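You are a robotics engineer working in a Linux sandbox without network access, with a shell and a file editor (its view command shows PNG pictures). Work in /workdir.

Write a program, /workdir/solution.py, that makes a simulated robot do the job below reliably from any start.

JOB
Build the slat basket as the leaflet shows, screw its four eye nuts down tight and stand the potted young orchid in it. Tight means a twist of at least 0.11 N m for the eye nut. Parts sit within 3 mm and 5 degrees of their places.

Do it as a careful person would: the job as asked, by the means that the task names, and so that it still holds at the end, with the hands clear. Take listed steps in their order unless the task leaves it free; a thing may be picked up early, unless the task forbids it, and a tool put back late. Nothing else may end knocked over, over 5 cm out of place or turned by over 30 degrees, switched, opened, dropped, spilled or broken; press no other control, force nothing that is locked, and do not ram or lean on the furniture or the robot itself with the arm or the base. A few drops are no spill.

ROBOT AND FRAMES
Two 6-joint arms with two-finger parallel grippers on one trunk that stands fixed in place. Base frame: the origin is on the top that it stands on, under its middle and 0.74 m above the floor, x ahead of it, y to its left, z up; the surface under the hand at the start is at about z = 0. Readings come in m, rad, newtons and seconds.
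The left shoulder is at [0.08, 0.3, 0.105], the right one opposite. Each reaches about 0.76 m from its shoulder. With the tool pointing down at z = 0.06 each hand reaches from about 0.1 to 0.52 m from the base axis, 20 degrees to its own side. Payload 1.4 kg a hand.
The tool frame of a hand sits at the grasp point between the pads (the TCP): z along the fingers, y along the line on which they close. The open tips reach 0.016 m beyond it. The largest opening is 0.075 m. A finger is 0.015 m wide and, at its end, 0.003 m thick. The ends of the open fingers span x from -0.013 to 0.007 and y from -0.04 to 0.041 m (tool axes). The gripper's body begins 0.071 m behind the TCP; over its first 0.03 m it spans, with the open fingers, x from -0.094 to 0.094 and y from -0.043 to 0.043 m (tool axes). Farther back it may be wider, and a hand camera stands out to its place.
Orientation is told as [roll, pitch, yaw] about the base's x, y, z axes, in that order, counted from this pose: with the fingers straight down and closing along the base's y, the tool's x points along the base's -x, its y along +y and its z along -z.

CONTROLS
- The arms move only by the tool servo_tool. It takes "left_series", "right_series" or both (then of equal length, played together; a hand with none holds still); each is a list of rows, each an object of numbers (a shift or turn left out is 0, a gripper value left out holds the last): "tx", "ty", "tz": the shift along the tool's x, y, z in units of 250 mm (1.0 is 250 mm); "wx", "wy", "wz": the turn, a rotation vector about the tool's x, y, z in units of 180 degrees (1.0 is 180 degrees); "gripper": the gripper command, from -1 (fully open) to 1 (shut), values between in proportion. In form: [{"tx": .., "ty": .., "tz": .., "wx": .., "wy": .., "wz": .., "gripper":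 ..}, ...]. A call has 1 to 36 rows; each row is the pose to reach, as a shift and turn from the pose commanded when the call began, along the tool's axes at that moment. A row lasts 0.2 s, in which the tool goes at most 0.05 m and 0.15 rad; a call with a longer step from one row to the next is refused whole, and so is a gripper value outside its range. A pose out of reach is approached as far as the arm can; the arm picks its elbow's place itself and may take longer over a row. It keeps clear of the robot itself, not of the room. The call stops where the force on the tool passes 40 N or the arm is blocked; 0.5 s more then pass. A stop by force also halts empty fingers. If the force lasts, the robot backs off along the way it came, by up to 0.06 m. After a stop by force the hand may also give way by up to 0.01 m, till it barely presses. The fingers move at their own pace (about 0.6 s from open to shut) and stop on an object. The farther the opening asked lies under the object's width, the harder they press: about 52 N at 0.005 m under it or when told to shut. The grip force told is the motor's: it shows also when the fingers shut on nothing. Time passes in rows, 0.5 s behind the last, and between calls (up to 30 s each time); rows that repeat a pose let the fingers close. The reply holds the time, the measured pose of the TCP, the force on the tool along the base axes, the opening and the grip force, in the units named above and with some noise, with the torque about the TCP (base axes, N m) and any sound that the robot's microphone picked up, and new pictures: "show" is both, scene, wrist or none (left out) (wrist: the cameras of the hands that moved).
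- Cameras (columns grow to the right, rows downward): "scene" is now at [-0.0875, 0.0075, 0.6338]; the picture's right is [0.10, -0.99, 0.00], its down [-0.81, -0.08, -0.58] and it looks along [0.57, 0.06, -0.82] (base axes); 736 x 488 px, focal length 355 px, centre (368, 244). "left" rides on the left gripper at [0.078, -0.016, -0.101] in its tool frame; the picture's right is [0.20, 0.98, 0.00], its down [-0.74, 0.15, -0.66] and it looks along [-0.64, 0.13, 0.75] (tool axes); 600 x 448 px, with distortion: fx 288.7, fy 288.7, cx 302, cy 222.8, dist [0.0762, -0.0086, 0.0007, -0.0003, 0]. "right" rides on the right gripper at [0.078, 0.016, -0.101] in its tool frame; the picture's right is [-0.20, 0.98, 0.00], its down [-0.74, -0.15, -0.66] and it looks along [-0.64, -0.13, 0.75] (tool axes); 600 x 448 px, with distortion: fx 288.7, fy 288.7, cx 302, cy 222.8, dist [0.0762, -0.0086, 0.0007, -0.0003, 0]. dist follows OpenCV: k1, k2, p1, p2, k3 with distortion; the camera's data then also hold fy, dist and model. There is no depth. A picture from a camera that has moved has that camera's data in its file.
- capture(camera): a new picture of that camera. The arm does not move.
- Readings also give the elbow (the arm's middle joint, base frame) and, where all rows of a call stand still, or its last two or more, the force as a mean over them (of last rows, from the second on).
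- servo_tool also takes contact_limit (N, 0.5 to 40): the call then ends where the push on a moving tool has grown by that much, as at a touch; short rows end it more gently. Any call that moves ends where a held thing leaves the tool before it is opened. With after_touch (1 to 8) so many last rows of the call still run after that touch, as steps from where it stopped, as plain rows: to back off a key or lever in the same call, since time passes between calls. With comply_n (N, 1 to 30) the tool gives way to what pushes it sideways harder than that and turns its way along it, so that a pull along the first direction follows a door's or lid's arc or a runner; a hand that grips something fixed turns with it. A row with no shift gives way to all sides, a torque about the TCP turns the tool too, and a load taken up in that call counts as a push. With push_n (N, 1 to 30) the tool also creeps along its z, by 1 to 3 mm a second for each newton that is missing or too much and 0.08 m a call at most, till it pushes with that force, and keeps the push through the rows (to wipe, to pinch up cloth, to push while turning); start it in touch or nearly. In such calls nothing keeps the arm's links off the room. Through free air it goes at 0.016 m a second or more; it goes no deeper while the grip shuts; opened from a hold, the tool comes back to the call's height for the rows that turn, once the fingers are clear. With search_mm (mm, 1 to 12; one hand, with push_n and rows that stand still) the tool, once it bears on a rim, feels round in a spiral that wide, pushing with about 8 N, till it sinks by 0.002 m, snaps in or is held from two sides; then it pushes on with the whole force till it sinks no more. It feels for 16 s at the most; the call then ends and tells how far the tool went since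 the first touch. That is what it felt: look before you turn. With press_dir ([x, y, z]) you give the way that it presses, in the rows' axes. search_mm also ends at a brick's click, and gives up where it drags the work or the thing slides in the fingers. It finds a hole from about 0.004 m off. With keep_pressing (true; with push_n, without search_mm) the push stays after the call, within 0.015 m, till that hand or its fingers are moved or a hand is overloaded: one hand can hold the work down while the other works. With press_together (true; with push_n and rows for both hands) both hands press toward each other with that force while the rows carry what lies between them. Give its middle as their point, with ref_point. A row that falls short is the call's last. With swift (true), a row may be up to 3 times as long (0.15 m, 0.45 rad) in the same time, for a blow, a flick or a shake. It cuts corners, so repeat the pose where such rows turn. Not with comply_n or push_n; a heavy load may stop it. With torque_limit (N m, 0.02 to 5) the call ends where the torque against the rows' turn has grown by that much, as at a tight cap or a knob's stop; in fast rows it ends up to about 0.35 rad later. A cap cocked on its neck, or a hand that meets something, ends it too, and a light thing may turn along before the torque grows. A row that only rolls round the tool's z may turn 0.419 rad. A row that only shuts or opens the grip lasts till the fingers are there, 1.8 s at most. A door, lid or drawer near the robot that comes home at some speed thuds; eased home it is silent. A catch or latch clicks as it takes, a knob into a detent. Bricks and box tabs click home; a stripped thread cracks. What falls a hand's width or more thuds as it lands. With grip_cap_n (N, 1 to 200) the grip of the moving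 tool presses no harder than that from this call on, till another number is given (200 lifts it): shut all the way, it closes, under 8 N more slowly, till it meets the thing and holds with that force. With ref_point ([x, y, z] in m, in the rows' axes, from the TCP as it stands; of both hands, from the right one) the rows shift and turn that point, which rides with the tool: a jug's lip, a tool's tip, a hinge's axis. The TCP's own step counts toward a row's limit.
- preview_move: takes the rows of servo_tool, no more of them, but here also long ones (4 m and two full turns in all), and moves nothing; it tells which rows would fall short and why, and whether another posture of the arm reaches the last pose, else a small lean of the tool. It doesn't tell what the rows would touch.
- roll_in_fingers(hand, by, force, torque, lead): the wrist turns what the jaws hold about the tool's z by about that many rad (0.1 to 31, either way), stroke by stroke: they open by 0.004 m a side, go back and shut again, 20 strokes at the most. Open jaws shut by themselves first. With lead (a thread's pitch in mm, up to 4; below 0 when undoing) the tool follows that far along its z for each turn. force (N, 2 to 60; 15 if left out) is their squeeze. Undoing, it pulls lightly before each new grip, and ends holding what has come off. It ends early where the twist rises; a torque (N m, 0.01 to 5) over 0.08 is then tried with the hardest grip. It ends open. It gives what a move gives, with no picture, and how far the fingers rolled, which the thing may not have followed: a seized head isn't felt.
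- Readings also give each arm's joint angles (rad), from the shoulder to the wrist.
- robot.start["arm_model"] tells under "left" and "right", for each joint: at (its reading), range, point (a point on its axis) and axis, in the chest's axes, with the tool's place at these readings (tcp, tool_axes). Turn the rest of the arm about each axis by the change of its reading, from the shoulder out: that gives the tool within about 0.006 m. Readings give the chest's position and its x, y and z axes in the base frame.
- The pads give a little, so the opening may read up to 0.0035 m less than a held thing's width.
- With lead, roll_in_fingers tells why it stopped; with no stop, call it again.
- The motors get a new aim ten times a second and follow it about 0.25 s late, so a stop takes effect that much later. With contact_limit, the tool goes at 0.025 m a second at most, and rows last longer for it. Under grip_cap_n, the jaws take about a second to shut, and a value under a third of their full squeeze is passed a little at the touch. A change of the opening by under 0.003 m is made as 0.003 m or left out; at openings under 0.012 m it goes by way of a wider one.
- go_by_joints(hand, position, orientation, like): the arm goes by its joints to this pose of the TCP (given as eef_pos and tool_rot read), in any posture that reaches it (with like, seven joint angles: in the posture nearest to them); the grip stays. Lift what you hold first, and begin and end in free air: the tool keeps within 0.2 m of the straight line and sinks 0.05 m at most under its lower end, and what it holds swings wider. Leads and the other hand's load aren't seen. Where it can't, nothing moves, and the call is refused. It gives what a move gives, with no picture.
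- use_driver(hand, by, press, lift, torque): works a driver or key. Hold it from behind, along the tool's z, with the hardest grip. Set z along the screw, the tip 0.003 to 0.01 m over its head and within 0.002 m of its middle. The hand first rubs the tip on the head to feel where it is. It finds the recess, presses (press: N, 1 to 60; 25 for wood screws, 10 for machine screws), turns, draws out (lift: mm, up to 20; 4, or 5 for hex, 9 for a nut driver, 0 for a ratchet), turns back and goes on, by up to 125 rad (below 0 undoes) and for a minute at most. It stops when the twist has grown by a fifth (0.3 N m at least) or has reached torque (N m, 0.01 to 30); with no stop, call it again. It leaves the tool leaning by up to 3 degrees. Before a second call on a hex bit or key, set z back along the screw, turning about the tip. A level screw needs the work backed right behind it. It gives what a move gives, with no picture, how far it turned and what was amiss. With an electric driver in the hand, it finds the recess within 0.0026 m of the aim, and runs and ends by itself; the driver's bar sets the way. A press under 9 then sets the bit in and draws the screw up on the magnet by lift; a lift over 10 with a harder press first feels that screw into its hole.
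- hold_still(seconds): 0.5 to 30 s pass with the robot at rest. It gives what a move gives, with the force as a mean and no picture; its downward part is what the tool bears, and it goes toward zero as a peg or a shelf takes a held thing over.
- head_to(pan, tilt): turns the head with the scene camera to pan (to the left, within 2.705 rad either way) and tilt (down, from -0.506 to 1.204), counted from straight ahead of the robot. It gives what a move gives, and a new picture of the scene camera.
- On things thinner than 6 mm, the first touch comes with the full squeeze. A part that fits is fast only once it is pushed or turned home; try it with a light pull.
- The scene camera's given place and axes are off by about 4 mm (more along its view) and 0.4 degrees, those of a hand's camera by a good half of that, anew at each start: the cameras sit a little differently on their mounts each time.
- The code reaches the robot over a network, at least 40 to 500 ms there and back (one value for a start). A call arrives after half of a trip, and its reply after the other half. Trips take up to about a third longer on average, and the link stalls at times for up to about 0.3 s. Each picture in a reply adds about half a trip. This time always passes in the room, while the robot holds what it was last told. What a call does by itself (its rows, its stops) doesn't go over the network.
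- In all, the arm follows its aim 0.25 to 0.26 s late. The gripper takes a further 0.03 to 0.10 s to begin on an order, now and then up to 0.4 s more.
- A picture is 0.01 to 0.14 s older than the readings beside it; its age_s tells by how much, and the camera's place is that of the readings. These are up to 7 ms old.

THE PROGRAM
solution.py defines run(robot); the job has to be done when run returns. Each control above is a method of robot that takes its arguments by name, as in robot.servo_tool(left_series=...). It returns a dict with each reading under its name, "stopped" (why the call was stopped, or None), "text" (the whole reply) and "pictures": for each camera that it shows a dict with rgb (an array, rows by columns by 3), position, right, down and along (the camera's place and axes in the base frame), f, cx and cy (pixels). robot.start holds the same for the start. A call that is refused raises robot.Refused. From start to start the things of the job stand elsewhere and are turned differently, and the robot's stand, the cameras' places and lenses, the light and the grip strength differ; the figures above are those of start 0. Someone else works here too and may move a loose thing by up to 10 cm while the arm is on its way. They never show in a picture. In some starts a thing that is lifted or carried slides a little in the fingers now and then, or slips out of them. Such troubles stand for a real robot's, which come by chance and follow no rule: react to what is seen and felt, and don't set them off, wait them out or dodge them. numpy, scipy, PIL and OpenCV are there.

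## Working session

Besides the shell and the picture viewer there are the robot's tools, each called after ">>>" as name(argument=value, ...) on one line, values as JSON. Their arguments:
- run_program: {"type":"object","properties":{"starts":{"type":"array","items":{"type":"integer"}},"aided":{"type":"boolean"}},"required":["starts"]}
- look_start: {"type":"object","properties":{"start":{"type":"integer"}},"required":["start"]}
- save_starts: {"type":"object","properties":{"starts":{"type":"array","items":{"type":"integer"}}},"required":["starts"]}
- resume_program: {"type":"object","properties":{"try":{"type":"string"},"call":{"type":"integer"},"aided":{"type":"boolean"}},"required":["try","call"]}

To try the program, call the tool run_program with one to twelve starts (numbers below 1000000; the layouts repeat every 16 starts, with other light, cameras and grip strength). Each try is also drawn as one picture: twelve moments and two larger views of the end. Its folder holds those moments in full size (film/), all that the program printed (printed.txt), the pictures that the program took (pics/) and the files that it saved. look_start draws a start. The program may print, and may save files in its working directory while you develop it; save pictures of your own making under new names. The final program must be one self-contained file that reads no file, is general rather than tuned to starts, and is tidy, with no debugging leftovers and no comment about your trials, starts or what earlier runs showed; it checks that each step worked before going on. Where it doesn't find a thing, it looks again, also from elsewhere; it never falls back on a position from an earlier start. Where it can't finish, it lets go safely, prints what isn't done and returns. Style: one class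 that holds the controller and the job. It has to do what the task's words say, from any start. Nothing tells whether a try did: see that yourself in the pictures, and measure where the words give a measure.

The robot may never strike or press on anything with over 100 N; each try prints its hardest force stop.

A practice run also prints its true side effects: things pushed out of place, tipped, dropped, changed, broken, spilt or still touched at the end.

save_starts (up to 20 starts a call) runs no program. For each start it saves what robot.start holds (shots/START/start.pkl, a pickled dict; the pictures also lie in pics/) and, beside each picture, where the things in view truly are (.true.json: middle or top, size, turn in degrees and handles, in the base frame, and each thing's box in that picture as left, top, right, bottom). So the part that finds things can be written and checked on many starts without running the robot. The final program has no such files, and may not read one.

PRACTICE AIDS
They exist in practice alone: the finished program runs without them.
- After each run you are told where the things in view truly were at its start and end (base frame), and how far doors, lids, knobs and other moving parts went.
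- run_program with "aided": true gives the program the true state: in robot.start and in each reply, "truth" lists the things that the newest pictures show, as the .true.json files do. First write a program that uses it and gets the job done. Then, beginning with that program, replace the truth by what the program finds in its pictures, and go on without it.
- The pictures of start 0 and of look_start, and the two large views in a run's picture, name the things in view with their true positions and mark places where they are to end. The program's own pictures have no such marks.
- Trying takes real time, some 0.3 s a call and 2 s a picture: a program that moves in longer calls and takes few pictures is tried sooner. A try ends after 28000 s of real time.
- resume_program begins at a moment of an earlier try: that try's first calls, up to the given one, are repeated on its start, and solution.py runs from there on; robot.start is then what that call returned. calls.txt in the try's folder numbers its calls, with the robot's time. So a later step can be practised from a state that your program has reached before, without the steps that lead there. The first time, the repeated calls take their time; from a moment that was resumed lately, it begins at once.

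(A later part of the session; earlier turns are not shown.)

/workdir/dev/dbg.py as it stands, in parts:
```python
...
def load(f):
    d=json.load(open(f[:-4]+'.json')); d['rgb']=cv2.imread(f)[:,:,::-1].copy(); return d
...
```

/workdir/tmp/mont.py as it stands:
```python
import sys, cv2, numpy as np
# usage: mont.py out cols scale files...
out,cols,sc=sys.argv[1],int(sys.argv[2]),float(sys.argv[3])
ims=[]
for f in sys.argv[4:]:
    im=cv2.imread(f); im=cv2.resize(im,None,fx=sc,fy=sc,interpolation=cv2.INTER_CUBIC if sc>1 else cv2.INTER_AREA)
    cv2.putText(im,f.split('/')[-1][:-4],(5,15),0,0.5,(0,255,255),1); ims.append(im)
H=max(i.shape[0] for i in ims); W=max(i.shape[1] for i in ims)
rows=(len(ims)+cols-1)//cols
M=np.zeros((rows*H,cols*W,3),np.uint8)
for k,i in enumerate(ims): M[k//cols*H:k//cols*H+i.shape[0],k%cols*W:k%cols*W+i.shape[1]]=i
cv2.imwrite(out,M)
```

```bash
cd /workdir; cat src/b_vision.py src/m_arm.py
```

```text
# ---------------------------------------------------------------- pictures

def picture_pose(picture):
    axes = np.array([picture['right'], picture['down'], picture['along']]).T
    return frame(Rotation.from_matrix(axes).as_matrix(), picture['position'])


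def make_view(picture, pose):
    """A picture prepared for matching, with the camera's pose and lens."""
    rgb = np.asarray(picture['rgb'], np.float32)
    return SimpleNamespace(
        pose=pose, focal=np.array([picture['f'], picture.get('fy', picture['f'])]),
        centre=np.array([picture['cx'], picture['cy']]), lens=np.array(picture.get('dist', np.zeros(5)), float),
        rgb=rgb, tones=cv2.GaussianBlur(16 * np.sqrt(rgb), (0, 0), 0.7), colours=colour_maps(rgb),
        open=np.ones(rgb.shape[:2], np.uint8))


def colour_maps(rgb):
    """For each part colour, how well each pixel matches it (0 to 1), judged against the green top."""
    logs = np.log(cv2.GaussianBlur(rgb, (0, 0), 0.8) + 6)
    red, yellow = logs[..., 0] - logs[..., 1], logs[..., 1] - logs[..., 2]
    top = (red < np.percentile(red, 25)) & (logs[..., 1] > 3.3)
    if top.any():
        red, yellow = red - np.median(red[top]), yellow - np.median(yellow[top])

    def above(values, limit, softness):
        return np.clip((values - limit) / softness + 0.5, 0, 1)

    warm = above(red + 0.6 * yellow, 0.27, 0.1)
    brass = above(yellow - 0.5 * red, 0.25, 0.12) * above(red, 0.1, 0.1)
    ruddy = above(red - yellow, 0.21, 0.1)
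    maps = {NOTHING: 1 - warm, PALE: warm * (1 - ruddy) * (1 - brass), DARK: warm * ruddy, BRASS: brass,
            CLAY: above(red, 0.42, 0.1) * above(yellow, 0.12, 0.1) * ruddy}
    return np.stack([maps[k] for k in range(len(maps))]).astype(np.float32)


def project(view, points):
    """Pixels of points given in the base frame; far outside the picture where they are out of view."""
    local = (points - view.pose[:3, 3]) @ view.pose[:3, :3]
    depth = np.maximum(local[..., 2], 1e-3)
    x, y = np.clip(local[..., 0] / depth, -2, 2), np.clip(local[..., 1] / depth, -2, 2)
    k1, k2, p1, p2, k3 = view.lens
    r2 = np.minimum(x * x + y * y, 3)
    gain = 1 + r2 * (k1 + r2 * (k2 + r2 * k3))
    bent = np.stack([x * gain + 2 * p1 * x * y + p2 * (r2 + 2 * x * x),
                     y * gain + p1 * (r2 + 2 * y * y) + 2 * p2 * x * y], axis=-1)
    return bent * view.focal + view.centre


def sample(image, pixels):
    pixels = pixels.astype(np.float32)
    grid = pixels if pixels.ndim == 3 else pixels[:, None]
    values = cv2.remap(image, grid, None, cv2.INTER_LINEAR, borderMode=cv2.BORDER_CONSTANT)
    return values if pixels.ndim == 3 else values[:, 0]


def cover(view, points, margin):
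    """Mark the picture as hidden behind the convex body with these corners."""
    hull = cv2.convexHull(np.round(project(view, points)).astype(np.int32))
    cv2.fillConvexPoly(view.open, hull, 0)
    cv2.polylines(view.open, [hull], True, 0, 2 * margin + 1)


def in_sight(view, points, others=()):
    """Which points lie in the picture and are hidden neither by the robot nor by the other things."""
    pixels = project(view, points)
    height, width = view.open.shape
    seen = (pixels > 4).all(1) & (pixels < [width - 5, height - 5]).all(1) & (points[:, 2] > -0.02)
    seen &= sample(view.open, pixels) > 0
    for shape, pose in others:
        back = inv(pose)
        eye, local = place(back, view.pose[:3, 3]), place(back, points)
        for shift in 0.0015 * np.vstack([view.pose[:3, :2].T, -view.pose[:3, :2].T]) @ pose[:3, :3]:
            seen &= cast(shape, eye, local + shift)[0] > 1
    return seen


def probes(view, shape, pose, others=()):
    """Points (in the shape's frame) just either side of its edges, with the colour due there."""
    eye = place(inv(pose), view.pose[:3, 3])
    points, tangents = outline(shape, eye)
    reach = np.maximum(0.0018, 1.6 * norm(points - eye, axis=1, keepdims=True) / view.focal[0])
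    side = unit(np.cross(tangents, points - eye)) * reach
    points = np.vstack([points + side, points - side])
    points = points[in_sight(view, place(pose, points), others)]
    return points, cast(shape, eye, points)[1]


def colour_match(view, points, colours, poses):
    """For each pose, the mean over the due colours of how well the picture shows them."""
    pixels = project(view, place(poses, points))
    seen = sample(view.open, pixels)
    kinds = [k for k in np.unique(colours) if (colours == k).sum() > 3]
    weights = np.sqrt([(colours == k).sum() for k in kinds])
    scores = [np.where(seen[:, colours == k], sample(view.colours[k], pixels[:, colours == k]), 0.4).mean(1)
              for k in kinds]
    return weights @ np.array(scores) / weights.sum() if kinds else np.zeros(len(poses))


def rough_poses(view, shape, guess, covariance, others, rng):
    """A few poses near the guess at which the shape's colours match the picture best."""
    points, colours = probes(view, shape, guess, others)
    if len(points) < 20:
        return []
    few = rng.permutation(len(points))[:300]
    points, colours = points[few], colours[few]
    root = np.linalg.cholesky(covariance)

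    def merit(draws):
        return colour_match(view, points, colours, nudge(guess, draws @ root.T)) - 0.002 * (draws ** 2).sum(1)

    draws = 1.3 * rng.normal(size=(1200, 6))
    draws = draws[np.argsort(-merit(draws))[:60]]
    spots = project(view, place(nudge(guess, draws @ root.T), points[:20]))
    found, left = [], np.ones(len(draws), bool)
    while left.any() and len(found) < 3:
        best = np.argmax(left)
        left &= norm(spots - spots[best], axis=2).mean(1) > 6
        draw = draws[best]
        for size in (0.5, 0.3, 0.2, 0.1):
            near = draw + size * rng.normal(size=(120, 6)) * (np.arange(120) > 0)[:, None]
            draw = near[np.argmax(merit(near))]
        found.append(nudge(guess, root @ draw))
    return found


def find_edges(view, pixels, normals, radius):
    """Along each normal, the distance to the clearest colour step nearby and its strength."""
    steps = np.arange(-radius - 1, radius + 1.01, 0.5)
    line = pixels[:, None] + steps[None, :, None] * normals[:, None]
    along = (normals[:, ::-1] * [-1, 1])[:, None]
    profile = sum(sample(view.tones, line + k * along) for k in (-1, 0, 1)) / 3
    slope, steps = norm(profile[:, 2:] - profile[:, :-2], axis=2), steps[1:-1]
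    peaks = (slope[:, 1:-1] >= slope[:, :-2]) & (slope[:, 1:-1] >= slope[:, 2:])
    merit = peaks * np.sqrt(slope[:, 1:-1]) * np.exp(-0.5 * (steps[1:-1] / radius) ** 2)
    rows, best = np.arange(len(pixels)), merit.argmax(1) + 1
    before, at, after = slope[rows, best - 1], slope[rows, best], slope[rows, best + 1]
    fine = 0.25 * (before - after) / np.minimum(before - 2 * at + after, -1e-6)
    return steps[best] + np.clip(fine, -0.5, 0.5), at * peaks.any(1)


def refine(view, shape, pose, guess, covariance, others=(), radii=(5, 4, 3, 2, 2, 1.5, 1.5)):
    """Pull the shape's edges onto those of the picture, starting from the pose."""
    prior = inv(covariance)
    for radius in radii:
        points, tangents = outline(shape, place(inv(pose), view.pose[:3, 3]))
        points, tangents = place(pose, points), tangents @ pose[:3, :3].T
        seen = in_sight(view, points, others) & ((points[:, 2] > 0.004) | (not shape.boxes))
        if seen.sum() < 15:
            return None
        points, tangents = points[seen], tangents[seen]
        pixels = project(view, points)
        slopes = np.stack([project(view, points + 1e-5 * axis) - pixels for axis in EYE], axis=2) / 1e-5
        normals = unit(np.einsum('nij,nj->ni', slopes, tangents)[:, ::-1] * [1, -1])
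        gaps, strength = find_edges(view, pixels, normals, radius)
        push = np.einsum('ni,nij->nj', normals, slopes)
        rows = np.c_[np.cross(points - pose[:3, 3], push), push]
        trust = np.clip((strength - 1.5) / 6, 0, 1) / EDGE_NOISE ** 2
        step = np.zeros(6)
        for scale in (radius / 2, radius / 3, radius / 4):
            weights = trust / (1 + ((gaps - rows @ step) / scale) ** 2)
            information = rows.T @ (rows * weights[:, None])
            step = np.linalg.solve(information + prior, rows.T @ (weights * gaps) - prior @ offset(guess, pose))
        pose = nudge(pose, step)
    shift = offset(guess, pose)
    on_edge = (abs(gaps - rows @ step) < 0.7) & (strength > 2.5)
    colour = colour_match(view, *probes(view, shape, pose, others), pose[None])[0]
    return SimpleNamespace(pose=pose, information=information, count=len(points), edges=on_edge.mean(),
                           colour=colour, surprise=shift @ prior @ shift)


def locate(view, shape, guess, covariance, others=(), rough=True):
    """The best fit of the shape near the guess, or None if the picture doesn't show it there."""
    starts = [guess]
    if rough:
        starts += rough_poses(view, shape, guess, covariance, others, np.random.default_rng(0))
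    fits = [refine(view, shape, start, guess, covariance, others) for start in starts]
    fits = [fit for fit in fits if fit and fit.edges > 0.5 and fit.colour > 0.5 and fit.surprise < 60]
    return max(fits, key=lambda fit: fit.edges + fit.colour - 0.002 * fit.surprise, default=None)
class BasketBuilder:
    """Controls both arms and does the job."""

    def __init__(self, robot):
        self.robot = robot
        self.reply = robot.start
        self.arms = {hand: self.describe_arm(hand) for hand in HANDS}
        self.basket = SimpleNamespace(pose=None, seats=[], nuts={}, stand=0)
        self.stands = []

    # ------------------------------------------------------------ readings and calibration

    def describe_arm(self, hand):
        arm = arm_geometry(self.robot.start, hand)
        arm.aim = self.read_pose(hand)
        arm.mount = inv(arm.aim) @ picture_pose(self.robot.start['pictures'][hand])
        arm.errors, arm.doubt = np.zeros(len(ERROR_SIZES)), np.diag(ERROR_SIZES ** 2)
        arm.sightings, arm.load, arm.rests = [], None, 1
        return arm

    def call(self, control, **arguments):
        self.reply = {**self.reply, 'pictures': {}, **getattr(self.robot, control)(**arguments)}
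        return self.reply

    def read_pose(self, hand):
        rotation = Rotation.from_euler('xyz', self.reply[hand + '_tool_rot']).as_matrix() @ DOWN
        return frame(rotation, self.reply[hand + '_eef_pos'])

    def angles(self, hand):
        arm = self.arms[hand]
        return true_angles(arm, inverse(arm, self.read_pose(hand))[0], arm.errors)

    def tool(self, hand):
        """Where the tool is, as far as the calibration tells."""
        return forward(self.arms[hand], self.angles(hand))[0]

    def opening(self, hand):
        return self.reply[hand + '_grip_width']

    def motor_angles(self, hand, angles):
        """What the motors have to read for the joints to be at these angles."""
        arm = self.arms[hand]
        read = np.array(angles, float)
        for _ in range(3):
            read = read + angles - true_angles(arm, read, arm.errors)
        return read

    def look(self, hand):
        """The hand camera's view, from the last reply if that holds one."""
        if hand not in self.reply.get('pictures', {}):
            self.call('capture', camera=hand)
        arm, picture = self.arms[hand], self.reply['pictures'][hand]
        read = inverse(arm, picture_pose(picture) @ inv(arm.mount))[0]
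        view = make_view(picture, camera_pose(arm, read, arm.errors))
        view.hand, view.read = hand, read
        view.tool = forward(arm, true_angles(arm, read, arm.errors))[0]
        for side in (-1, 1):
            finger = (FINGER + [0, self.opening(hand) / 2 + 0.001, 0]) * [1, side, 1]
            cover(view, place(view.tool, finger), 3)
        cover(view, place(view.tool, RAIL), 5)
        return view

    def seen_doubt(self, view, pose):
        """Covariance of where a thing of known pose appears, owing to the arm's errors and play."""
        arm = self.arms[view.hand]
        relative = inv(view.pose) @ pose
        slopes = np.array([offset(pose, camera_pose(arm, view.read, arm.errors + 1e-4 * one) @ relative)
                           for one in np.eye(len(ERROR_SIZES))]).T / 1e-4
        play = slopes[:, :6] * PLAY
        return slopes @ arm.doubt @ slopes.T + play @ play.T + spread(0.001, 0.001, 0.0002, 0.0002)

    def calibrate(self, view, fit):
        """Take in a sighting of the basket; solve anew for the arm's errors and the basket's pose."""
        arm = self.arms[view.hand]
        doubt, arm.doubt = arm.doubt, 0 * arm.doubt
        noise = self.seen_doubt(view, fit.pose) + inv(fit.information + inv(spread(0.1, 0.1, 0.1, 0.1)))
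        arm.doubt = doubt
        arm.sightings.append(SimpleNamespace(read=view.read, seen=inv(view.pose) @ fit.pose, stand=self.basket.stand,
                                             weight=np.linalg.cholesky(inv(noise)).T))
        stands = sorted({sighting.stand for sighting in arm.sightings})
        which = [stands.index(sighting.stand) for sighting in arm.sightings]
        read, seen, weight = (np.array([getattr(sighting, name) for sighting in arm.sightings])
                              for name in ('read', 'seen', 'weight'))
        guesses, sizes = (np.array([self.stands[stand][k] for stand in stands]).ravel() for k in (0, 1))
        guesses, sizes = np.r_[0 * ERROR_SIZES, guesses], np.r_[ERROR_SIZES, sizes]
        count = len(ERROR_SIZES)

        def misfit(scaled):
            values = guesses + sizes * scaled
            poses = camera_pose(arm, read, values[:count]) @ seen
            due = values[count:].reshape(-1, 3)[which]
            steps = np.c_[rotvec(poses[:, :3, :3] @ about(2, -due[:, 2])), poses[:, :3, 3] - due * [1, 1, 0]]
            steps = np.einsum('nij,nj->ni', weight, steps)
            return np.r_[(steps / (1 + (steps ** 2).sum(1, keepdims=True) / 30) ** 0.25).ravel(), scaled]

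        first = np.r_[arm.errors / ERROR_SIZES, np.zeros(len(sizes) - count)]
        result = least_squares(misfit, first, max_nfev=25)
        values = guesses + sizes * result.x
        arm.errors = values[:count]
        arm.doubt = (inv(result.jac.T @ result.jac) * np.outer(sizes, sizes))[:count, :count]
        self.basket.pose = flat(*values[count:].reshape(-1, 3)[which[-1]])

    def basket_stands_at(self, pose, side, yaw):
        """Note a new place of the basket, known to within these errors."""
        self.basket.pose = flat(*pose[:2, 3], yaw_of(pose))
        self.basket.stand = len(self.stands)
        self.stands.append(([*pose[:2, 3], yaw_of(pose)], [side, side, yaw]))

    # ------------------------------------------------------------ moving

    def servo(self, hand, poses, opening=None, look=False, free=False, **options):
        """Play these poses (as the motors read them), one a row. True if nothing stopped the arm."""
        arm = self.arms[hand]
        for begin in range(0, len(poses), 36):
            part = poses[begin:begin + 36]
            rows = []
            for step in inv(arm.aim) @ np.array(part):
                values = np.r_[step[:3, 3] / 0.25, rotvec(step[:3, :3]) / np.pi]
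                rows.append(dict(zip(('tx', 'ty', 'tz', 'wx', 'wy', 'wz'), values.tolist())))
                if opening is not None:
                    rows[-1]['gripper'] = float(np.clip(1 - 2 * opening / WIDEST, -1, 1))
            show = 'wrist' if look and begin + 36 >= len(poses) else 'none'
            reply = self.call('servo_tool', **{hand + '_series': rows}, show=show, **options)
            if reply['stopped'] or 'out of reach' in reply['text']:
                arm.aim, arm.rests = self.read_pose(hand), 0
                return False
            arm.aim = part[-1]
        if free:
            arm.rests += 1
            arm.aim = nudge(arm.aim, offset(arm.aim, self.read_pose(hand)) / min(arm.rests, 12))
        return True

    def rows_along(self, hand, angles, pace):
        """Rows through these joint angles, spaced by the pace (1 is the fastest)."""
        arm = self.arms[hand]
        read = np.vstack([inverse(arm, arm.aim)[0], self.motor_angles(hand, angles)[1:]])
        fine = np.vstack([np.linspace(a, b, 20, endpoint=False) for a, b in zip(read, read[1:])] + [read[-1:]])
        poses = forward(arm, fine)[0]
        turns = norm(rotvec(poses[1:, :3, :3] @ np.swapaxes(poses[:-1, :3, :3], 1, 2)), axis=1)
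        effort = np.maximum(norm(np.diff(poses[:, :3, 3], axis=0), axis=1) / 0.045, turns / 0.135)
        effort = np.r_[0, np.cumsum(effort / pace + 1e-9)]
        marks = np.linspace(0, effort[-1], int(effort[-1]) + 2)[1:]
        return list(forward(arm, np.array([np.interp(marks, effort, joint) for joint in fine.T]).T)[0])

    def line(self, hand, goal, start=None):
        """Joint angles along the straight way to a pose, and their least distance from a limit."""
        start = self.tool(hand) if start is None else start
        step = offset(start, goal)
        count = 2 + int(max(norm(step[:3]) / 0.1, norm(step[3:]) / 0.01))
        angles, margins = inverse(self.arms[hand], nudge(start, np.linspace(0, 1, count)[:, None] * step))
        return angles, margins[1:].min()

    def move(self, hand, goal, pace=0.5, wait=0, **options):
        """Go straight to a pose."""
        rows = self.rows_along(hand, self.line(hand, goal)[0], pace)
        return self.servo(hand, rows + rows[-1:] * wait, **options)
```

```bash
cd /workdir; cat dev/exp.py; cat dev/dbg.py; cat dev/build.py; cat solution.py
```

```text
from dbg import *
import time, sys
def watchdog(sec):
    import threading, os, signal
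    def boom(*a): raise TimeoutError('watchdog')
    try: signal.signal(signal.SIGALRM,boom); signal.alarm(int(sec))
    except Exception as e: print('no alarm',e)
    def kill():
        time.sleep(sec+20); print('watchdog kill'); sys.stdout.flush(); os._exit(3)
    threading.Thread(target=kill,daemon=True).start()
def down(x,y,z,yaw=0,tilt=0): return frame(about(2,yaw)@about(1,-tilt)@DOWN,(x,y,z))
class X(BasketBuilder):
    n=0
    def call(self,control,**kw):
        r=super().call(control,**kw); self.n+=1
        if r.get('truth'): self.truth=r['truth']
        with open('log.pkl','ab') as f: pickle.dump((self.n,control,{k:v for k,v in kw.items() if 'series' not in k},r),f)
        return r
    def say(s,h,tag=''):
        L=s.reply; std=('time_s','left_','right_','chest','head pan')
        ex=[l for l in L['text'].split('\n') if not l.startswith(std) and 'joints allow' not in l]
        e=offset(s.arms[h].aim,s.read_pose(h))
        print(s.n,tag,'tool',(s.tool(h)[:3,3]*1000).round(1),'err',np.degrees(e[:3]).round(1),(e[3:]*1000).round(1),'F',L[h+'_force'],'T',L[h+'_wrist_torque'],'w',L[h+'_grip_width'],L[h+'_gripper_force'],'t',L['time_s'],ex or '')
    def tr(s,name): return [(t['centre'],t['yaw'],t['tilt'],{k:v for k,v in t.items() if k not in('name','centre','yaw','tilt','size','foot_top_z')}) for t in s.truth if name in t['name']]
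    def dump(s,name): pickle.dump({k:v for k,v in s.__dict__.items() if k not in('robot','reply')},open(name,'wb'))
    @classmethod
    def resume(cls,robot,name):
        s=cls.__new__(cls); s.__dict__.update(pickle.load(open(name,'rb'))); s.robot=robot; s.reply=robot.start; return s
def readlog(f):
    out=[]
    with open(f,'rb') as g:
        for _ in range(100000):
            try: out.append(pickle.load(g))
            except EOFError: break
    return out
def quickcal(s,h):
    arm=s.arms[h]; t=[t for t in s.robot.start['truth'] if 'floor' in t['name']][0]
    if s.basket.pose is None: s.basket_stands_at(flat(*t['centre'][:2],np.radians(t['yaw'])),0.002,0.02)
    B=s.basket.pose; bs=basket_shape(); az=np.arctan2(*(B[:2,3]-arm.base[:2])[::-1])
    for yaw,tilt,back,z in[(0,0.2,-0.03,0.16),(1.2,0.0,-0.02,0.14),(0,0.6,0.02,0.15),(-1.2,0.0,-0.02,0.14),(0,0,-0.02,0.14)]:
        g=down(B[0,3]-back*np.cos(az+yaw),B[1,3]-back*np.sin(az+yaw),z,az+yaw,tilt)
        if inverse(arm,g)[1]<0.03: continue
        s.move(h,g,pace=1,look=True,opening=0.075,free=True)
        v=s.look(h); fit=locate(v,bs,s.basket.pose,s.seen_doubt(v,B)+spread(0,0.02,0.004,0))
        if fit: s.calibrate(v,fit)
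def best(arm,poses): return max(poses,key=lambda g:inverse(arm,g)[1]-0.1*abs(inverse(arm,g)[0][5]))
def pr(tag,e): print('   ',tag,np.degrees(e[:3]).round(2),(e[3:]*1000).round(2))
def pickslat(s,h,t):
    arm=s.arms[h]; sh=slat_shape(DARK if 'dark' in t['name'] else PALE); S=flat(*t['centre'][:2],np.radians(t['yaw']),0.0075)
    rel=frame(DOWN,(0.002,0,0.0115))
    S=max([S,S@flat(0,0,np.pi)],key=lambda S:-abs(inverse(arm,S@rel)[0][5]))
    s.move(h,raised(S@rel,0.105),pace=1,opening=0.04,free=True)
    for z in(0.04,):
        s.move(h,raised(S@rel,z),pace=0.7,look=True,free=True); v=s.look(h)
        fit=locate(v,sh,S,s.seen_doubt(v,S)+spread(0.002,0.03,0.004,0.001)); print(show(fit)); pr('slat',offset(S,fit.pose)); S=fit.pose
    s.move(h,S@rel,pace=0.3,wait=1); s.say(h,'down')
    s.servo(h,[arm.aim]*4,opening=0); s.say(h,'shut')
    held=inv(s.tool(h))@S
    s.move(h,raised(S@rel,0.105),pace=0.6,look=True,free=True); s.say(h,'up'); v=s.look(h)
    fit=locate(v,sh,v.tool@held,toolcov(v,[0.006,0.03,0.015,0.003,0.0015,0.002]),rough=False); print(show(fit)); held=inv(v.tool)@fit.pose; pr('held',offset(inv(rel),held))
    cv2.imwrite('held%d.png'%s.n,draw(v,[(sh,fit.pose)]))
    return sh,held
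def placeslat(s,h,sh,held,layer,side,err=(0,0,0)):
    arm=s.arms[h]; B=s.basket.pose; bs=basket_shape(s.basket.seats)
    seat=max([seat_pose(layer,side),seat_pose(layer,side)@flat(0,0,np.pi)],key=lambda S:-abs(inverse(arm,B@S@inv(held))[0][5]))
    over=lambda z: flat(*err)@frame(seat[:3,:3],(*seat[:2,3],z+0.0075))
    s.move(h,B@over(0.108)@inv(held),pace=1,free=True)
    for k in range(2):
        s.move(h,B@over(0.101)@inv(held),pace=0.3,look=True,wait=1); s.say(h,'over'); v=s.look(h)
        f=locate(v,sh,v.tool@held,spread(0.01,0.01,0.001,0.001),rough=False); pr('held '+show(f),offset(v.tool@held,f.pose)); held=inv(v.tool)@f.pose
        g=locate(v,bs,B,s.seen_doubt(v,B)+spread(0,0.005,0.001,0),others=[(sh,f.pose)],rough=False); pr('basket '+show(g),offset(B,g.pose)); B=g.pose
        print('    holes off',(place(inv(B)@f.pose,[[-0.052,0,-0.0075],[0.052,0,-0.0075]])-place(seat,[[-0.052,0,0],[0.052,0,0]])*[1,1,0]).round(4).ravel()*1000)
    cv2.imwrite('over%d.png'%s.n,draw(v,[(sh,f.pose),(bs,B)]))
    ok=s.move(h,B@over(0.088)@inv(held),pace=0.05,contact_limit=8); s.say(h,'on')
    ok=s.move(h,B@over(seat[2,3]-0.0075+0.002)@inv(held),pace=0.2,contact_limit=10,look=True); s.say(h,'down')
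    s.servo(h,[arm.aim]*3,opening=0.03); s.say(h,'open')
    s.move(h,B@over(0.115)@inv(held),pace=0.6,look=True); s.say(h,'up'); print(s.tr('floor'),[t for t in s.tr(' slat') if t[0][2]>0.02])
    s.basket.seats.append((layer,side))
def quiet(): sys.stdout=open('out.txt','w',buffering=1)
def lying(x,y,yaw): return flat(x,y,yaw,0.006)@frame(about(0,np.radians(103)))@frame(EYE,(0,0,-0.0183))
NUT=nut_shape()
def seenut(s,h,t):
    arm=s.arms[h]; N=lying(*t['centre'][:2],np.radians(t['yaw']))
    def grasp(N,k): 
        c=place(N,[0,0,EYE_HEIGHT]); return down(*c,yaw_of(N)+k*np.pi/2)
    k=max((1,-1),key=lambda k:-abs(inverse(arm,grasp(N,k))[0][5]))
    s.move(h,raised(grasp(N,k),0.125),pace=1,opening=0.05,free=True)
    s.move(h,raised(grasp(N,k),0.04),pace=0.7,look=True,free=True); v=s.look(h)
    fit=locate(v,NUT,N,s.seen_doubt(v,N)+spread(0.01,0.05,0.004,0.001)); pr('nut '+show(fit),offset(N,fit.pose))
    return fit.pose,grasp(fit.pose,k)
def settle(s,h,goal,within=0.0006,tries=5,look=False,verbose=True):
    arm=s.arms[h]
    for k in range(tries):
        miss=offset(s.tool(h),goal)
        if verbose: pr('  miss',miss)
        if norm(miss[3:5])<within and abs(miss[5])<2*within and norm(miss[:3])<0.008: return True
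        s.servo(h,[nudge(arm.aim,miss)]*1)
    return False
def glide(s,h,goal,pace,wait=0,**kw):
    arm=s.arms[h]; trim=offset(s.read_pose(h),arm.aim); aim=arm.aim
    arm.aim=s.read_pose(h); rows=s.rows_along(h,s.line(h,goal)[0],pace); arm.aim=aim
    rows=[nudge(r,trim) for r in rows]
    return s.servo(h,rows+rows[-1:]*wait,**kw)
def placeslat2(s,h,sh,held,layer,side):
    arm=s.arms[h]; B=s.basket.pose; bs=basket_shape(s.basket.seats)
    seat=max([seat_pose(layer,side),seat_pose(layer,side)@flat(0,0,np.pi)],key=lambda S:-abs(inverse(arm,B@S@inv(held))[0][5]))
    over=lambda z: frame(seat[:3,:3],(*seat[:2,3],z+0.0075))
    s.move(h,B@over(0.110)@inv(held),pace=1,free=True)
    def see():
        nonlocal held,B
        v=s.look(h)
        f=locate(v,sh,v.tool@held,toolcov(v,[0.002,0.02,0.01,0.002,0.001,0.001]),rough=False); held=inv(v.tool)@f.pose
        g=locate(v,bs,B,s.seen_doubt(v,B)+spread(0,0.005,0.001,0),others=[(sh,f.pose)],rough=False); pr('basket '+show(g),offset(B,g.pose)); B=g.pose
        print('    holes off',(place(inv(B)@f.pose,[[-0.052,0,-0.0075],[0.052,0,-0.0075]])-place(seat,[[-0.052,0,0],[0.052,0,0]])*[1,1,0]).round(4).ravel()*1000)
    s.move(h,B@over(0.103)@inv(held),pace=0.3,look=True,wait=1); s.say(h,'over'); see()
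    glide(s,h,B@over(0.0995)@inv(held),pace=0.1)
    for attempt in range(8):
        miss=offset(s.tool(h),B@over(0.0985)@inv(held)); pr('miss',miss); miss[5]=max(miss[5],0) if attempt else 0
        if attempt or norm(miss[3:5])>0.0005: s.servo(h,[nudge(arm.aim,miss)])
        ok=glide(s,h,B@over(0.086)@inv(held),pace=0.1,contact_limit=5,look=True); s.say(h,'on'); see()
        if ok: break
    else: raise RuntimeError('no')
    ok=s.move(h,B@over(seat[2,3]-0.0075+0.001)@inv(held),pace=0.2,contact_limit=10,look=True); s.say(h,'down')
    s.servo(h,[arm.aim]*3,opening=0.03); s.say(h,'open')
    s.move(h,B@over(0.115)@inv(held),pace=0.6,look=True); s.say(h,'up'); print(s.tr('floor'),[t for t in s.tr(' slat') if t[0][2]>0.02])
    s.basket.seats.append((layer,side)); s.basket.pose=flat(*B[:2,3],yaw_of(B))
def pickslat2(s,h,xy):
    for k in range(3):
        s.call('capture',camera='scene')
        T=[t for t in s.truth if t['name'].endswith(' slat') and t['centre'][2]<0.012]
        name=getattr(s,'want')
        T=[t for t in T if name in t['name']]
        t=min(T,key=lambda t:np.hypot(t['centre'][0]-xy[0],t['centre'][1]-xy[1])) if T else None
        if t is None or (k==0 and np.hypot(t['centre'][0]-xy[0],t['centre'][1]-xy[1])>0.03):
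            t=min(json.load(open('/workdir/shots/9/pics/000_scene.true.json'))['things'],key=lambda t:np.hypot(t['centre'][0]-xy[0],t['centre'][1]-xy[1]))
        print('pick',t['centre'],t['yaw'])
        try: return pickslat(s,h,t)
        except AttributeError: print('missed'); s.move(h,raised(s.tool(h),0.125-s.tool(h)[2,3]),opening=0.04,look=True); xy=min([t for t in s.truth if name+' slat' in t['name'] and t['centre'][2]<0.012],key=lambda t:np.hypot(t['centre'][0]-xy[0],t['centre'][1]-xy[1]))['centre']; s.miss=xy
def nutgrip(flip,ang,deep=0.0): return frame(about(0,ang)@about(2,flip*np.pi/2)@DOWN,(0,0,EYE_HEIGHT))@frame(EYE,(-0.001,0,-deep))
def jmove(s,h,goal,pace=1,**kw):
    arm=s.arms[h]; a,m=inverse(arm,goal); assert m>0,('reach',a,m)
    rows=s.rows_along(h,np.linspace(s.angles(h),a,6),pace); return s.servo(h,rows,**kw)
def seeheld(s,h,sh,held,tag='',cov=spread(0.03,0.03,0.002,0.002),rough=False):
    v=s.look(h); f=locate(v,sh,v.tool@held,cov,rough=rough)
    cv2.imwrite('v%03d_%s.png'%(s.n,tag),draw(v,[(sh,f.pose if f else v.tool@held)],text=tag+' '+show(f)))
    if not f: print('    NOT SEEN',tag); return held
    pr(tag+' '+show(f),offset(v.tool@held,f.pose)); return inv(v.tool)@f.pose
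def seeat(s,h,sh,N,tag='',cov=spread(0.01,0.05,0.004,0.001),others=()):
    v=s.look(h); f=locate(v,sh,N,s.seen_doubt(v,N)+cov,others)
    cv2.imwrite('v%03d_%s.png'%(s.n,tag),draw(v,[(sh,f.pose if f else N)],text=tag+' '+show(f)))
    if not f: print('    NOT SEEN',tag); return N
    pr(tag+' '+show(f),offset(N,f.pose)); return f.pose
def back(G,d): return G@frame(EYE,(0,0,-d))
def standnut(s,h,t,spot=(0.33,0.38)):
    arm=s.arms[h]
    N,G=seenut(s,h,t)
    G=G@frame(EYE,(-0.001,0,-0.014))
    s.move(h,G,pace=0.2,wait=1); s.say(h,'down')
    s.servo(h,[arm.aim]*4,opening=0); s.say(h,'shut'); held=inv(s.tool(h))@N; assert s.opening(h)>0.02
    s.move(h,raised(G,0.12),pace=0.7,look=True); held=seeheld(s,h,NUT,held,'held'); assert s.opening(h)>0.02
    N=max([lying(*spot,np.radians(a)) for a in(10,190)],key=lambda N:inverse(arm,N@inv(held))[1])
    jmove(s,h,raised(N@inv(held),0.12)); s.move(h,raised(N@inv(held),0.002),pace=0.4,wait=1); s.say(h,'put')
    s.servo(h,[arm.aim]*3,opening=0.045); s.move(h,raised(s.tool(h),0.06),look=True); print(s.tr('nut'))
    N=seeat(s,h,NUT,N,'lying')
    ang=np.radians(-63)
    flip=max((1,-1),key=lambda f:inverse(arm,N@nutgrip(f,ang,0.012))[1])
    rel=nutgrip(flip,ang,0.012)
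    jmove(s,h,raised(N@rel,0.08),opening=0.045); s.move(h,back(N@rel,0.035),look=True,wait=1,free=True); N=seeat(s,h,NUT,N,'tilted')
    s.move(h,N@rel,pace=0.2,wait=1); s.say(h,'down')
    s.servo(h,[arm.aim]*4,opening=0,look=True); s.say(h,'shut'); held=inv(s.tool(h))@N; held=seeheld(s,h,NUT,held,'held'); assert s.opening(h)>0.02
    s.move(h,raised(s.tool(h),0.05),pace=0.5,look=True); held=seeheld(s,h,NUT,held,'held'); print(s.tr('nut'))
    def stand(yaw): 
        P=flat(*spot,yaw)@frame(about(0,np.radians(14))); return raised(P,COLLAR/2*np.sin(np.radians(14)))
    S=max([stand(yaw_of(N)+a) for a in np.radians(np.arange(-60,61,10))],key=lambda S:inverse(arm,S@inv(held))[1]); print(inverse(arm,S@inv(held)))
    s.move(h,raised(S@inv(held),0.05),pace=1); s.move(h,raised(S@inv(held),0.006),pace=0.4,look=True,wait=1); s.say(h,'above'); print(s.tr('nut')); held=seeheld(s,h,NUT,held,'held')
    s.move(h,raised(S@inv(held),-0.005),pace=0.03,contact_limit=3,look=True); s.say(h,'touch'); print(s.tr('nut'),(s.tool(h)@held)[:3,3])
    s.servo(h,[arm.aim]*3,opening=0.045,look=True); print(s.tr('nut'))
    s.move(h,back(s.tool(h),0.04),pace=0.4,look=True); print(s.tr('nut'))
    N=seeat(s,h,NUT,flat(*S[:2,3],yaw_of(S)),'standing',spread(0.003,0.1,0.005,0.001))
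    s.move(h,raised(s.tool(h),0.05),pace=0.8)
    return N
def takenut(s,h,N):
    arm=s.arms[h]
    rel=frame(DOWN,(0,0,EYE_HEIGHT+0.007))@frame(EYE,(0,0,0))
    N=max([N,N@flat(0,0,np.pi)],key=lambda N:-abs(inverse(arm,N@rel)[0][5]))
    jmove(s,h,raised(N@rel,0.07),opening=0.03); s.move(h,raised(N@rel,0.035),look=True,wait=1,free=True); N=seeat(s,h,NUT,N,'top',spread(0.003,0.05,0.003,0.001))
    s.move(h,N@rel,pace=0.2,wait=1); settle(s,h,N@rel,0.0008,3); s.say(h,'down')
    s.servo(h,[arm.aim]*5,opening=0,look=True); s.say(h,'shut'); held=inv(s.tool(h))@N; held=seeheld(s,h,NUT,held,'held'); assert s.opening(h)>0.002
    s.move(h,raised(s.tool(h),0.11),pace=0.6,look=True); held=seeheld(s,h,NUT,held,'held'); print(s.tr('nut')); pr('rel',offset(inv(rel),held))
    return held
def ontorod(s,h,held,rod,roll=-1.6):
    arm=s.arms[h]; B=s.basket.pose; bs=basket_shape(s.basket.seats)
    yaw=min(np.radians(np.arange(0,360,3)),key=lambda a:abs(inverse(arm,B@flat(*RODS[rod],a,0.1)@inv(held))[0][5]-roll))
    over=lambda z:B@flat(*RODS[rod],yaw,z)@inv(held)
    jmove(s,h,over(0.112),free=True)
    def see():
        nonlocal held,B
        held=seeheld(s,h,NUT,held,'held',spread(0.02,0.02,0.001,0.001)); v=s.look(h)
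        B=seeat(s,h,bs,B,'basket',spread(0,0.005,0.001,0),others=[(NUT,v.tool@held)])
        print('    nut off',(inv(B)@v.tool@held)[:3,3].round(4)*1000-np.r_[RODS[rod]*1000,0], np.degrees(tilt_of(inv(B)@v.tool@held)))
    s.move(h,over(0.103),pace=0.3,look=True,wait=1); see(); settle(s,h,over(0.101),0.0005); see(); settle(s,h,over(0.101),0.0005)
    glide(s,h,over(0.088),pace=0.05,contact_limit=4,look=True); s.say(h,'on'); see(); print(s.tr('nut'))
    s.basket.pose=flat(*B[:2,3],yaw_of(B))
    return held
def rollby(s,h,ang,sink=0,step=0.3,**kw):
    arm=s.arms[h]; n=int(np.ceil(abs(ang)/step))
    return s.servo(h,[arm.aim@frame(about(2,ang*k/n),(0,0,sink*k/n)) for k in range(1,n+1)],**kw)
def ringgrip(flip,tilt):
    # lying nut frame -> tool; flip -1: camera toward collar (back low)
    R=about(0,np.radians(tilt-103))@about(2,flip*np.pi/2)@DOWN
    at=np.array([-0.0045 if flip<0 else 0.005,0,0.0135])
    return frame(R,EYE_HEIGHT*UP-R@at)
def ontable(N): return lying(*place(N,[0,0,0.0185])[:2],yaw_of(N))
def standnut2(s,h,t,spot=(0.41,0.41)):
    arm=s.arms[h]
    N,G=seenut(s,h,t)
    G=G@frame(EYE,(0,0,-0.0135))
    s.move(h,G,pace=0.2,wait=1); s.say(h,'down')
    s.servo(h,[arm.aim]*4,opening=0); s.say(h,'shut'); held=inv(s.tool(h))@N; assert s.opening(h)>0.02
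    s.move(h,raised(G,0.12),pace=0.7,look=True); held=seeheld(s,h,NUT,held,'held'); assert s.opening(h)>0.02
    N=max([lying(*spot,np.radians(a)) for a in(5,195)],key=lambda N:inverse(arm,N@inv(held))[1])
    jmove(s,h,raised(N@inv(held),0.12)); s.move(h,raised(N@inv(held),0.001),pace=0.4,wait=1); s.say(h,'put')
    s.servo(h,[arm.aim]*3,opening=0.045); s.move(h,raised(s.tool(h),0.06),look=True); print(s.tr('nut'))
    N=seeat(s,h,NUT,N,'lying'); N=ontable(N)
    flip,tilt=max(((1,47),(-1,33)),key=lambda f:inverse(arm,N@ringgrip(*f))[1]); rel=ringgrip(flip,tilt); print(flip,tilt,(N@rel).round(3))
    jmove(s,h,raised(N@rel,0.04),opening=0.045); s.move(h,raised(N@rel,0.025),look=True,wait=1,free=True); N=seeat(s,h,NUT,N,'tilted',spread(0.003,0.05,0.004,0.0003))
    s.move(h,raised(N@rel,0.005),pace=0.3,wait=1); settle(s,h,raised(N@rel,0.005),0.001,2)
    glide(s,h,raised(N@rel,-0.003),pace=0.05,contact_limit=3); s.say(h,'down'); pr('at',offset(N@rel,s.tool(h)))
    s.servo(h,[arm.aim]*4,opening=0,look=True); s.say(h,'shut'); held=inv(s.tool(h))@N; held=seeheld(s,h,NUT,held,'held'); assert 0.028>s.opening(h)>0.02
    s.move(h,raised(s.tool(h),0.035),pace=0.5,look=True); held=seeheld(s,h,NUT,held,'held'); print(s.tr('nut')); assert 0.028>s.opening(h)>0.02
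    def stand(yaw): 
        P=flat(*spot,yaw)@frame(about(0,np.radians(17))); return raised(P,COLLAR/2*np.sin(np.radians(17)))
    S=max([stand(yaw_of(N)+a) for a in np.radians([-30,-15,0])],key=lambda S:inverse(arm,raised(S@inv(held),0.04))[1]); print(inverse(arm,S@inv(held)))
    s.move(h,raised(S@inv(held),0.03),pace=1); s.move(h,raised(S@inv(held),0.006),pace=0.4,look=True,wait=1); s.say(h,'above'); print(s.tr('nut')); held=seeheld(s,h,NUT,held,'held')
    s.move(h,raised(S@inv(held),-0.005),pace=0.03,contact_limit=3,look=True); s.say(h,'touch'); print(s.tr('nut'),(s.tool(h)@held)[:3,3])
    s.servo(h,[arm.aim]*3,opening=0.045,look=True); print(s.tr('nut'))
    s.move(h,back(s.tool(h),0.04),pace=0.4,look=True); print(s.tr('nut')); assert s.tr('nut')[-1][2]<5 or any(t[2]<5 for t in s.tr('nut'))
    N=seeat(s,h,NUT,flat(*S[:2,3],yaw_of(S)),'standing',spread(0.003,0.1,0.005,0.001))
    s.move(h,raised(s.tool(h),0.05),pace=0.8)
    return N
def motorpose(s,h,poses):
    arm=s.arms[h]; return forward(arm,s.motor_angles(h,inverse(arm,np.array(poses))[0]))[0]
def raw(s,h,poses,grips,look=False,**kw):
    arm=s.arms[h]; rows=[]
    for step,g in zip(inv(arm.aim)@np.array(poses),grips):
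        values=np.r_[step[:3,3]/0.25,rotvec(step[:3,:3])/np.pi]
        rows.append(dict(zip(('tx','ty','tz','wx','wy','wz'),values.tolist())))
        if g is not None: rows[-1]['gripper']=float(1-2*g/WIDEST)
    r=s.call('servo_tool',**{h+'_series':rows},show='wrist' if look else 'none',**kw)
    arm.aim=s.read_pose(h) if r['stopped'] else poses[-1]
    return not r['stopped']

def toolcov(v,sig):
    R=np.kron(np.eye(2),v.tool[:3,:3]); return R@np.diag(np.square(sig))@R.T
import os; os.environ.setdefault('OMP_NUM_THREADS','1'); os.environ.setdefault('OPENBLAS_NUM_THREADS','1')
from core import *
import json, pickle
np.set_printoptions(suppress=True,linewidth=170,precision=4)
def load(f):
    d=json.load(open(f[:-4]+'.json')); d['rgb']=cv2.imread(f)[:,:,::-1].copy(); return d
def draw(view,items,scale=2,box=None,text=None):
    im=cv2.resize(np.clip(view.rgb[:,:,::-1],0,255).astype(np.uint8),None,fx=scale,fy=scale,interpolation=cv2.INTER_CUBIC)
    cs,_=cv2.findContours(cv2.resize(view.open,None,fx=scale,fy=scale,interpolation=cv2.INTER_NEAREST),cv2.RETR_LIST,cv2.CHAIN_APPROX_SIMPLE); cv2.drawContours(im,cs,-1,(255,128,0),1)
    for k,(shape,pose) in enumerate(items):
        P=place(pose,outline(shape,place(inv(pose),view.pose[:3,3]))[0])
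        if len(P)==0: continue
        P=P[in_sight(view,P)] 
        for u in project(view,P): cv2.circle(im,tuple(np.round((u+0.5)*scale-0.5).astype(int)),1,[(255,0,255),(255,255,0),(0,0,255)][k%3],-1)
    if box is not None:
        x,y,w,h=[int(v*scale) for v in box]; im=cv2.copyMakeBorder(im,h,h,w,w,0)[y+h:y+2*h,x+w:x+2*w].copy()
    if text: cv2.putText(im,text,(4,14),0,0.45,(0,255,255),1)
    return im
def grid(ims,cols,out='/workdir/tmp/o.png'):
    H=max(i.shape[0] for i in ims); W=max(i.shape[1] for i in ims); M=np.zeros(((len(ims)+cols-1)//cols*H,cols*W,3),np.uint8)
    for k,i in enumerate(ims): M[k//cols*H:k//cols*H+i.shape[0],k%cols*W:k%cols*W+i.shape[1]]=i
    cv2.imwrite(out,M)
def show(fit): return 'none' if fit is None else 'n%d e%.2f c%.2f s%.1f'%(fit.count,fit.edges,fit.colour,fit.surprise)
import glob,sys
def build(out='/workdir/dev/core.py'):
    fs=['/workdir/src/_head.py']+sorted(glob.glob('/workdir/src/[a-z]*.py'))
    txt=''
    for f in fs:
        t=open(f).read().rstrip('\n')+'\n'
        txt+=('' if not txt else '\n' if t.startswith('    ') else '\n\n')+t
    open(out,'w').write(txt)
if __name__=='__main__': build(*sys.argv[1:])
import sys; sys.path.insert(0,'/workdir/dev')
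from exp import *
def run(robot):
    watchdog(1200); quiet()
    s=X.resume(robot,'/workdir/runs/009_start9/state53.pkl'); h='left'; arm=s.arms[h]
    T=json.load(open('/workdir/shots/9/pics/000_scene.true.json'))['things']
    def near(T,x,y): return min(T,key=lambda t:np.hypot(t['centre'][0]-x,t['centre'][1]-y))
    for xy,layer,side in[((0.222,0.302),2,-1),((0.222,0.396),2,1),((0.163,0.153),3,1),((0.14,-0.033),3,-1)]:
        t=near(T,*xy)
        for k in range(3):
            try: sh,held=pickslat(s,h,t); break
            except AttributeError:
                print('missed'); s.move(h,raised(s.tool(h),0.135-s.tool(h)[2,3]),opening=0.04,look=True,wait=1)
                t=near([u for u in s.truth if u['name']==t['name'] and u['centre'][2]<0.012],*xy); print(t)
        placeslat2(s,h,sh,held,layer,side)
    print('=========')
    t=near(T,0.172,0.04)
    for k in range(4):
        try:
            N=standnut2(s,h,t); held=takenut(s,h,N); assert s.opening(h)>0.002; break
        except (AssertionError,AttributeError) as e:
            print('again',repr(e)); s.move(h,raised(s.tool(h),0.03),opening=0.05); jmove(s,h,down(0.36,0.38,0.13),look=True)
            t=near([u for u in s.truth if 'nut' in u['name']],0.4,0.4); print(t)
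    rod=int(np.argmin(norm(place(s.basket.pose,np.c_[RODS,[0]*4])[:,:2]-[0.27,0.21],axis=1)))
    held=ontorod(s,h,held,rod,roll=1.6)
    def tr(): print('     ',[t for t in s.tr('nut') if t[0][2]>0.05],s.tr('floor'))
    N=s.tool(h)@held; N=flat(*N[:2,3],yaw_of(N),N[2,3]-0.001); n=8
    for k in range(18):
        P=motorpose(s,h,[N@flat(0,0,-np.pi*i/n*0.999,-0.0004*i/n)@inv(held) for i in range(1,n+1)])
        try: ok=raw(s,h,P,[None]*n,look=k%3==0,torque_limit=0.15)
        except robot.Refused as e:
            print('refused',e); ok=raw(s,h,P,[None]*n,look=k%3==0,torque_limit=0.15,swift=True)
        s.say(h,'turned %d'%k); tr()
        if not ok: break
        N=raised(N,-0.0004)
        Q=motorpose(s,h,[N@flat(0,0,-np.pi*i/n*0.999)@inv(held) for i in range(n-1,-1,-1)])
        raw(s,h,[arm.aim]+list(Q)+[Q[-1]]*2,[0.038]*(n+2)+[0],swift=True,look=k==0); s.say(h,'again')
        if s.opening(h)<0.003 or s.opening(h)>0.008: break
    s.servo(h,[arm.aim]*3,look=True); s.say(h,'rest'); tr()
    for k in range(4):
        rollby(s,h,0.05,look=True); s.say(h,'more'); tr()
    s.servo(h,[arm.aim]*2,opening=0.038,look=True); s.say(h,'open'); tr()
    s.move(h,raised(s.tool(h),0.04),look=True); tr()
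```

```bash
cd /workdir; python3 tmp/mont.py tmp/o.png 3 0.9 shots/{0,1,2,3,4,5}/pics/000_scene.png; python3 - <<'E'
import json
T=json.load(open('shots/9/pics/000_scene.true.json'))
for t in T['things']: print(t)
print({k:v for k,v in T.items() if k!='things'})
E
```

```text
{'name': 'slat basket floor', 'centre': [0.318, 0.162, 0.049], 'size': [0.134, 0.134, 0.097], 'yaw': -86.0, 'tilt': 0, 'foot_top_z': [0.0, 0.097], 'box': [305, 160, 382, 247]}
{'name': 'dark slat', 'centre': [0.222, 0.396, 0.008], 'size': [0.134, 0.016, 0.015], 'yaw': -9.0, 'tilt': 0, 'foot_top_z': [0.0, 0.015], 'box': [226, 202, 242, 226]}
{'name': 'dark slat', 'centre': [0.222, 0.302, 0.008], 'size': [0.134, 0.016, 0.015], 'yaw': 159.0, 'tilt': 0, 'foot_top_z': [0.0, 0.015], 'box': [239, 212, 289, 267]}
{'name': 'pale slat', 'centre': [0.315, -0.005, 0.008], 'size': [0.134, 0.016, 0.015], 'yaw': -56.0, 'tilt': 0, 'foot_top_z': [0.0, 0.015], 'box': [393, 214, 458, 245]}
{'name': 'pale slat', 'centre': [0.163, 0.153, 0.008], 'size': [0.134, 0.016, 0.015], 'yaw': 17.0, 'tilt': 0, 'foot_top_z': [0.0, 0.015], 'box': [323, 248, 334, 318]}
{'name': 'dark slat', 'centre': [0.463, 0.366, 0.008], 'size': [0.134, 0.016, 0.015], 'yaw': 82.0, 'tilt': 0, 'foot_top_z': [0.0, 0.015], 'box': [248, 134, 304, 158]}
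{'name': 'dark slat', 'centre': [0.236, 0.49, 0.008], 'size': [0.134, 0.016, 0.015], 'yaw': 13.0, 'tilt': 0, 'foot_top_z': [0.0, 0.015], 'box': [166, 216, 180, 246]}
{'name': 'pale slat', 'centre': [0.372, 0.312, 0.008], 'size': [0.134, 0.016, 0.015], 'yaw': -123.0, 'tilt': 0, 'foot_top_z': [0.0, 0.015], 'box': [263, 160, 307, 202]}
{'name': 'pale slat', 'centre': [0.14, -0.033, 0.008], 'size': [0.134, 0.016, 0.015], 'yaw': 156.0, 'tilt': 0, 'foot_top_z': [0.0, 0.015], 'box': [401, 283, 450, 349]}
{'name': 'potted young orchid', 'centre': [0.366, -0.266, 0.06], 'size': [0.054, 0.054, 0.12], 'yaw': -27.0, 'tilt': 0, 'foot_top_z': [0.0, 0.12], 'box': [546, 196, 600, 245]}
{'name': 'eye nut', 'centre': [0.455, 0.134, 0.006], 'size': [0.028, 0.017, 0.037], 'yaw': 154.0, 'tilt': 103, 'foot_top_z': [-0.006, 0.018], 'box': [365, 161, 381, 173]}
{'name': 'eye nut', 'centre': [0.177, 0.229, 0.006], 'size': [0.028, 0.017, 0.037], 'yaw': -105.0, 'tilt': 103, 'foot_top_z': [-0.006, 0.018], 'box': [284, 256, 300, 275]}
{'name': 'eye nut', 'centre': [0.431, -0.125, 0.006], 'size': [0.028, 0.017, 0.037], 'yaw': -80.0, 'tilt': 103, 'foot_top_z': [-0.006, 0.018], 'box': [483, 186, 495, 203]}
{'name': 'eye nut', 'centre': [0.172, 0.04, 0.006], 'size': [0.028, 0.017, 0.037], 'yaw': -5.0, 'tilt': 103, 'foot_top_z': [-0.006, 0.018], 'box': [378, 282, 399, 298]}
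{'name': 'slat basket leaflet', 'centre': [0.597, 0.113, 0.133], 'size': [0.42, 0.193, 0.265], 'yaw': -91.0, 'tilt': 0, 'foot_top_z': [0.0, 0.265], 'box': [299, 0, 523, 171]}
{'name': 'blue mister', 'centre': [0.403, 0.562, 0.042], 'size': [0.016, 0.016, 0.071], 'yaw': -90.0, 'tilt': 0, 'foot_top_z': [0.006, 0.077]}
{'time_s': 0.0}
```

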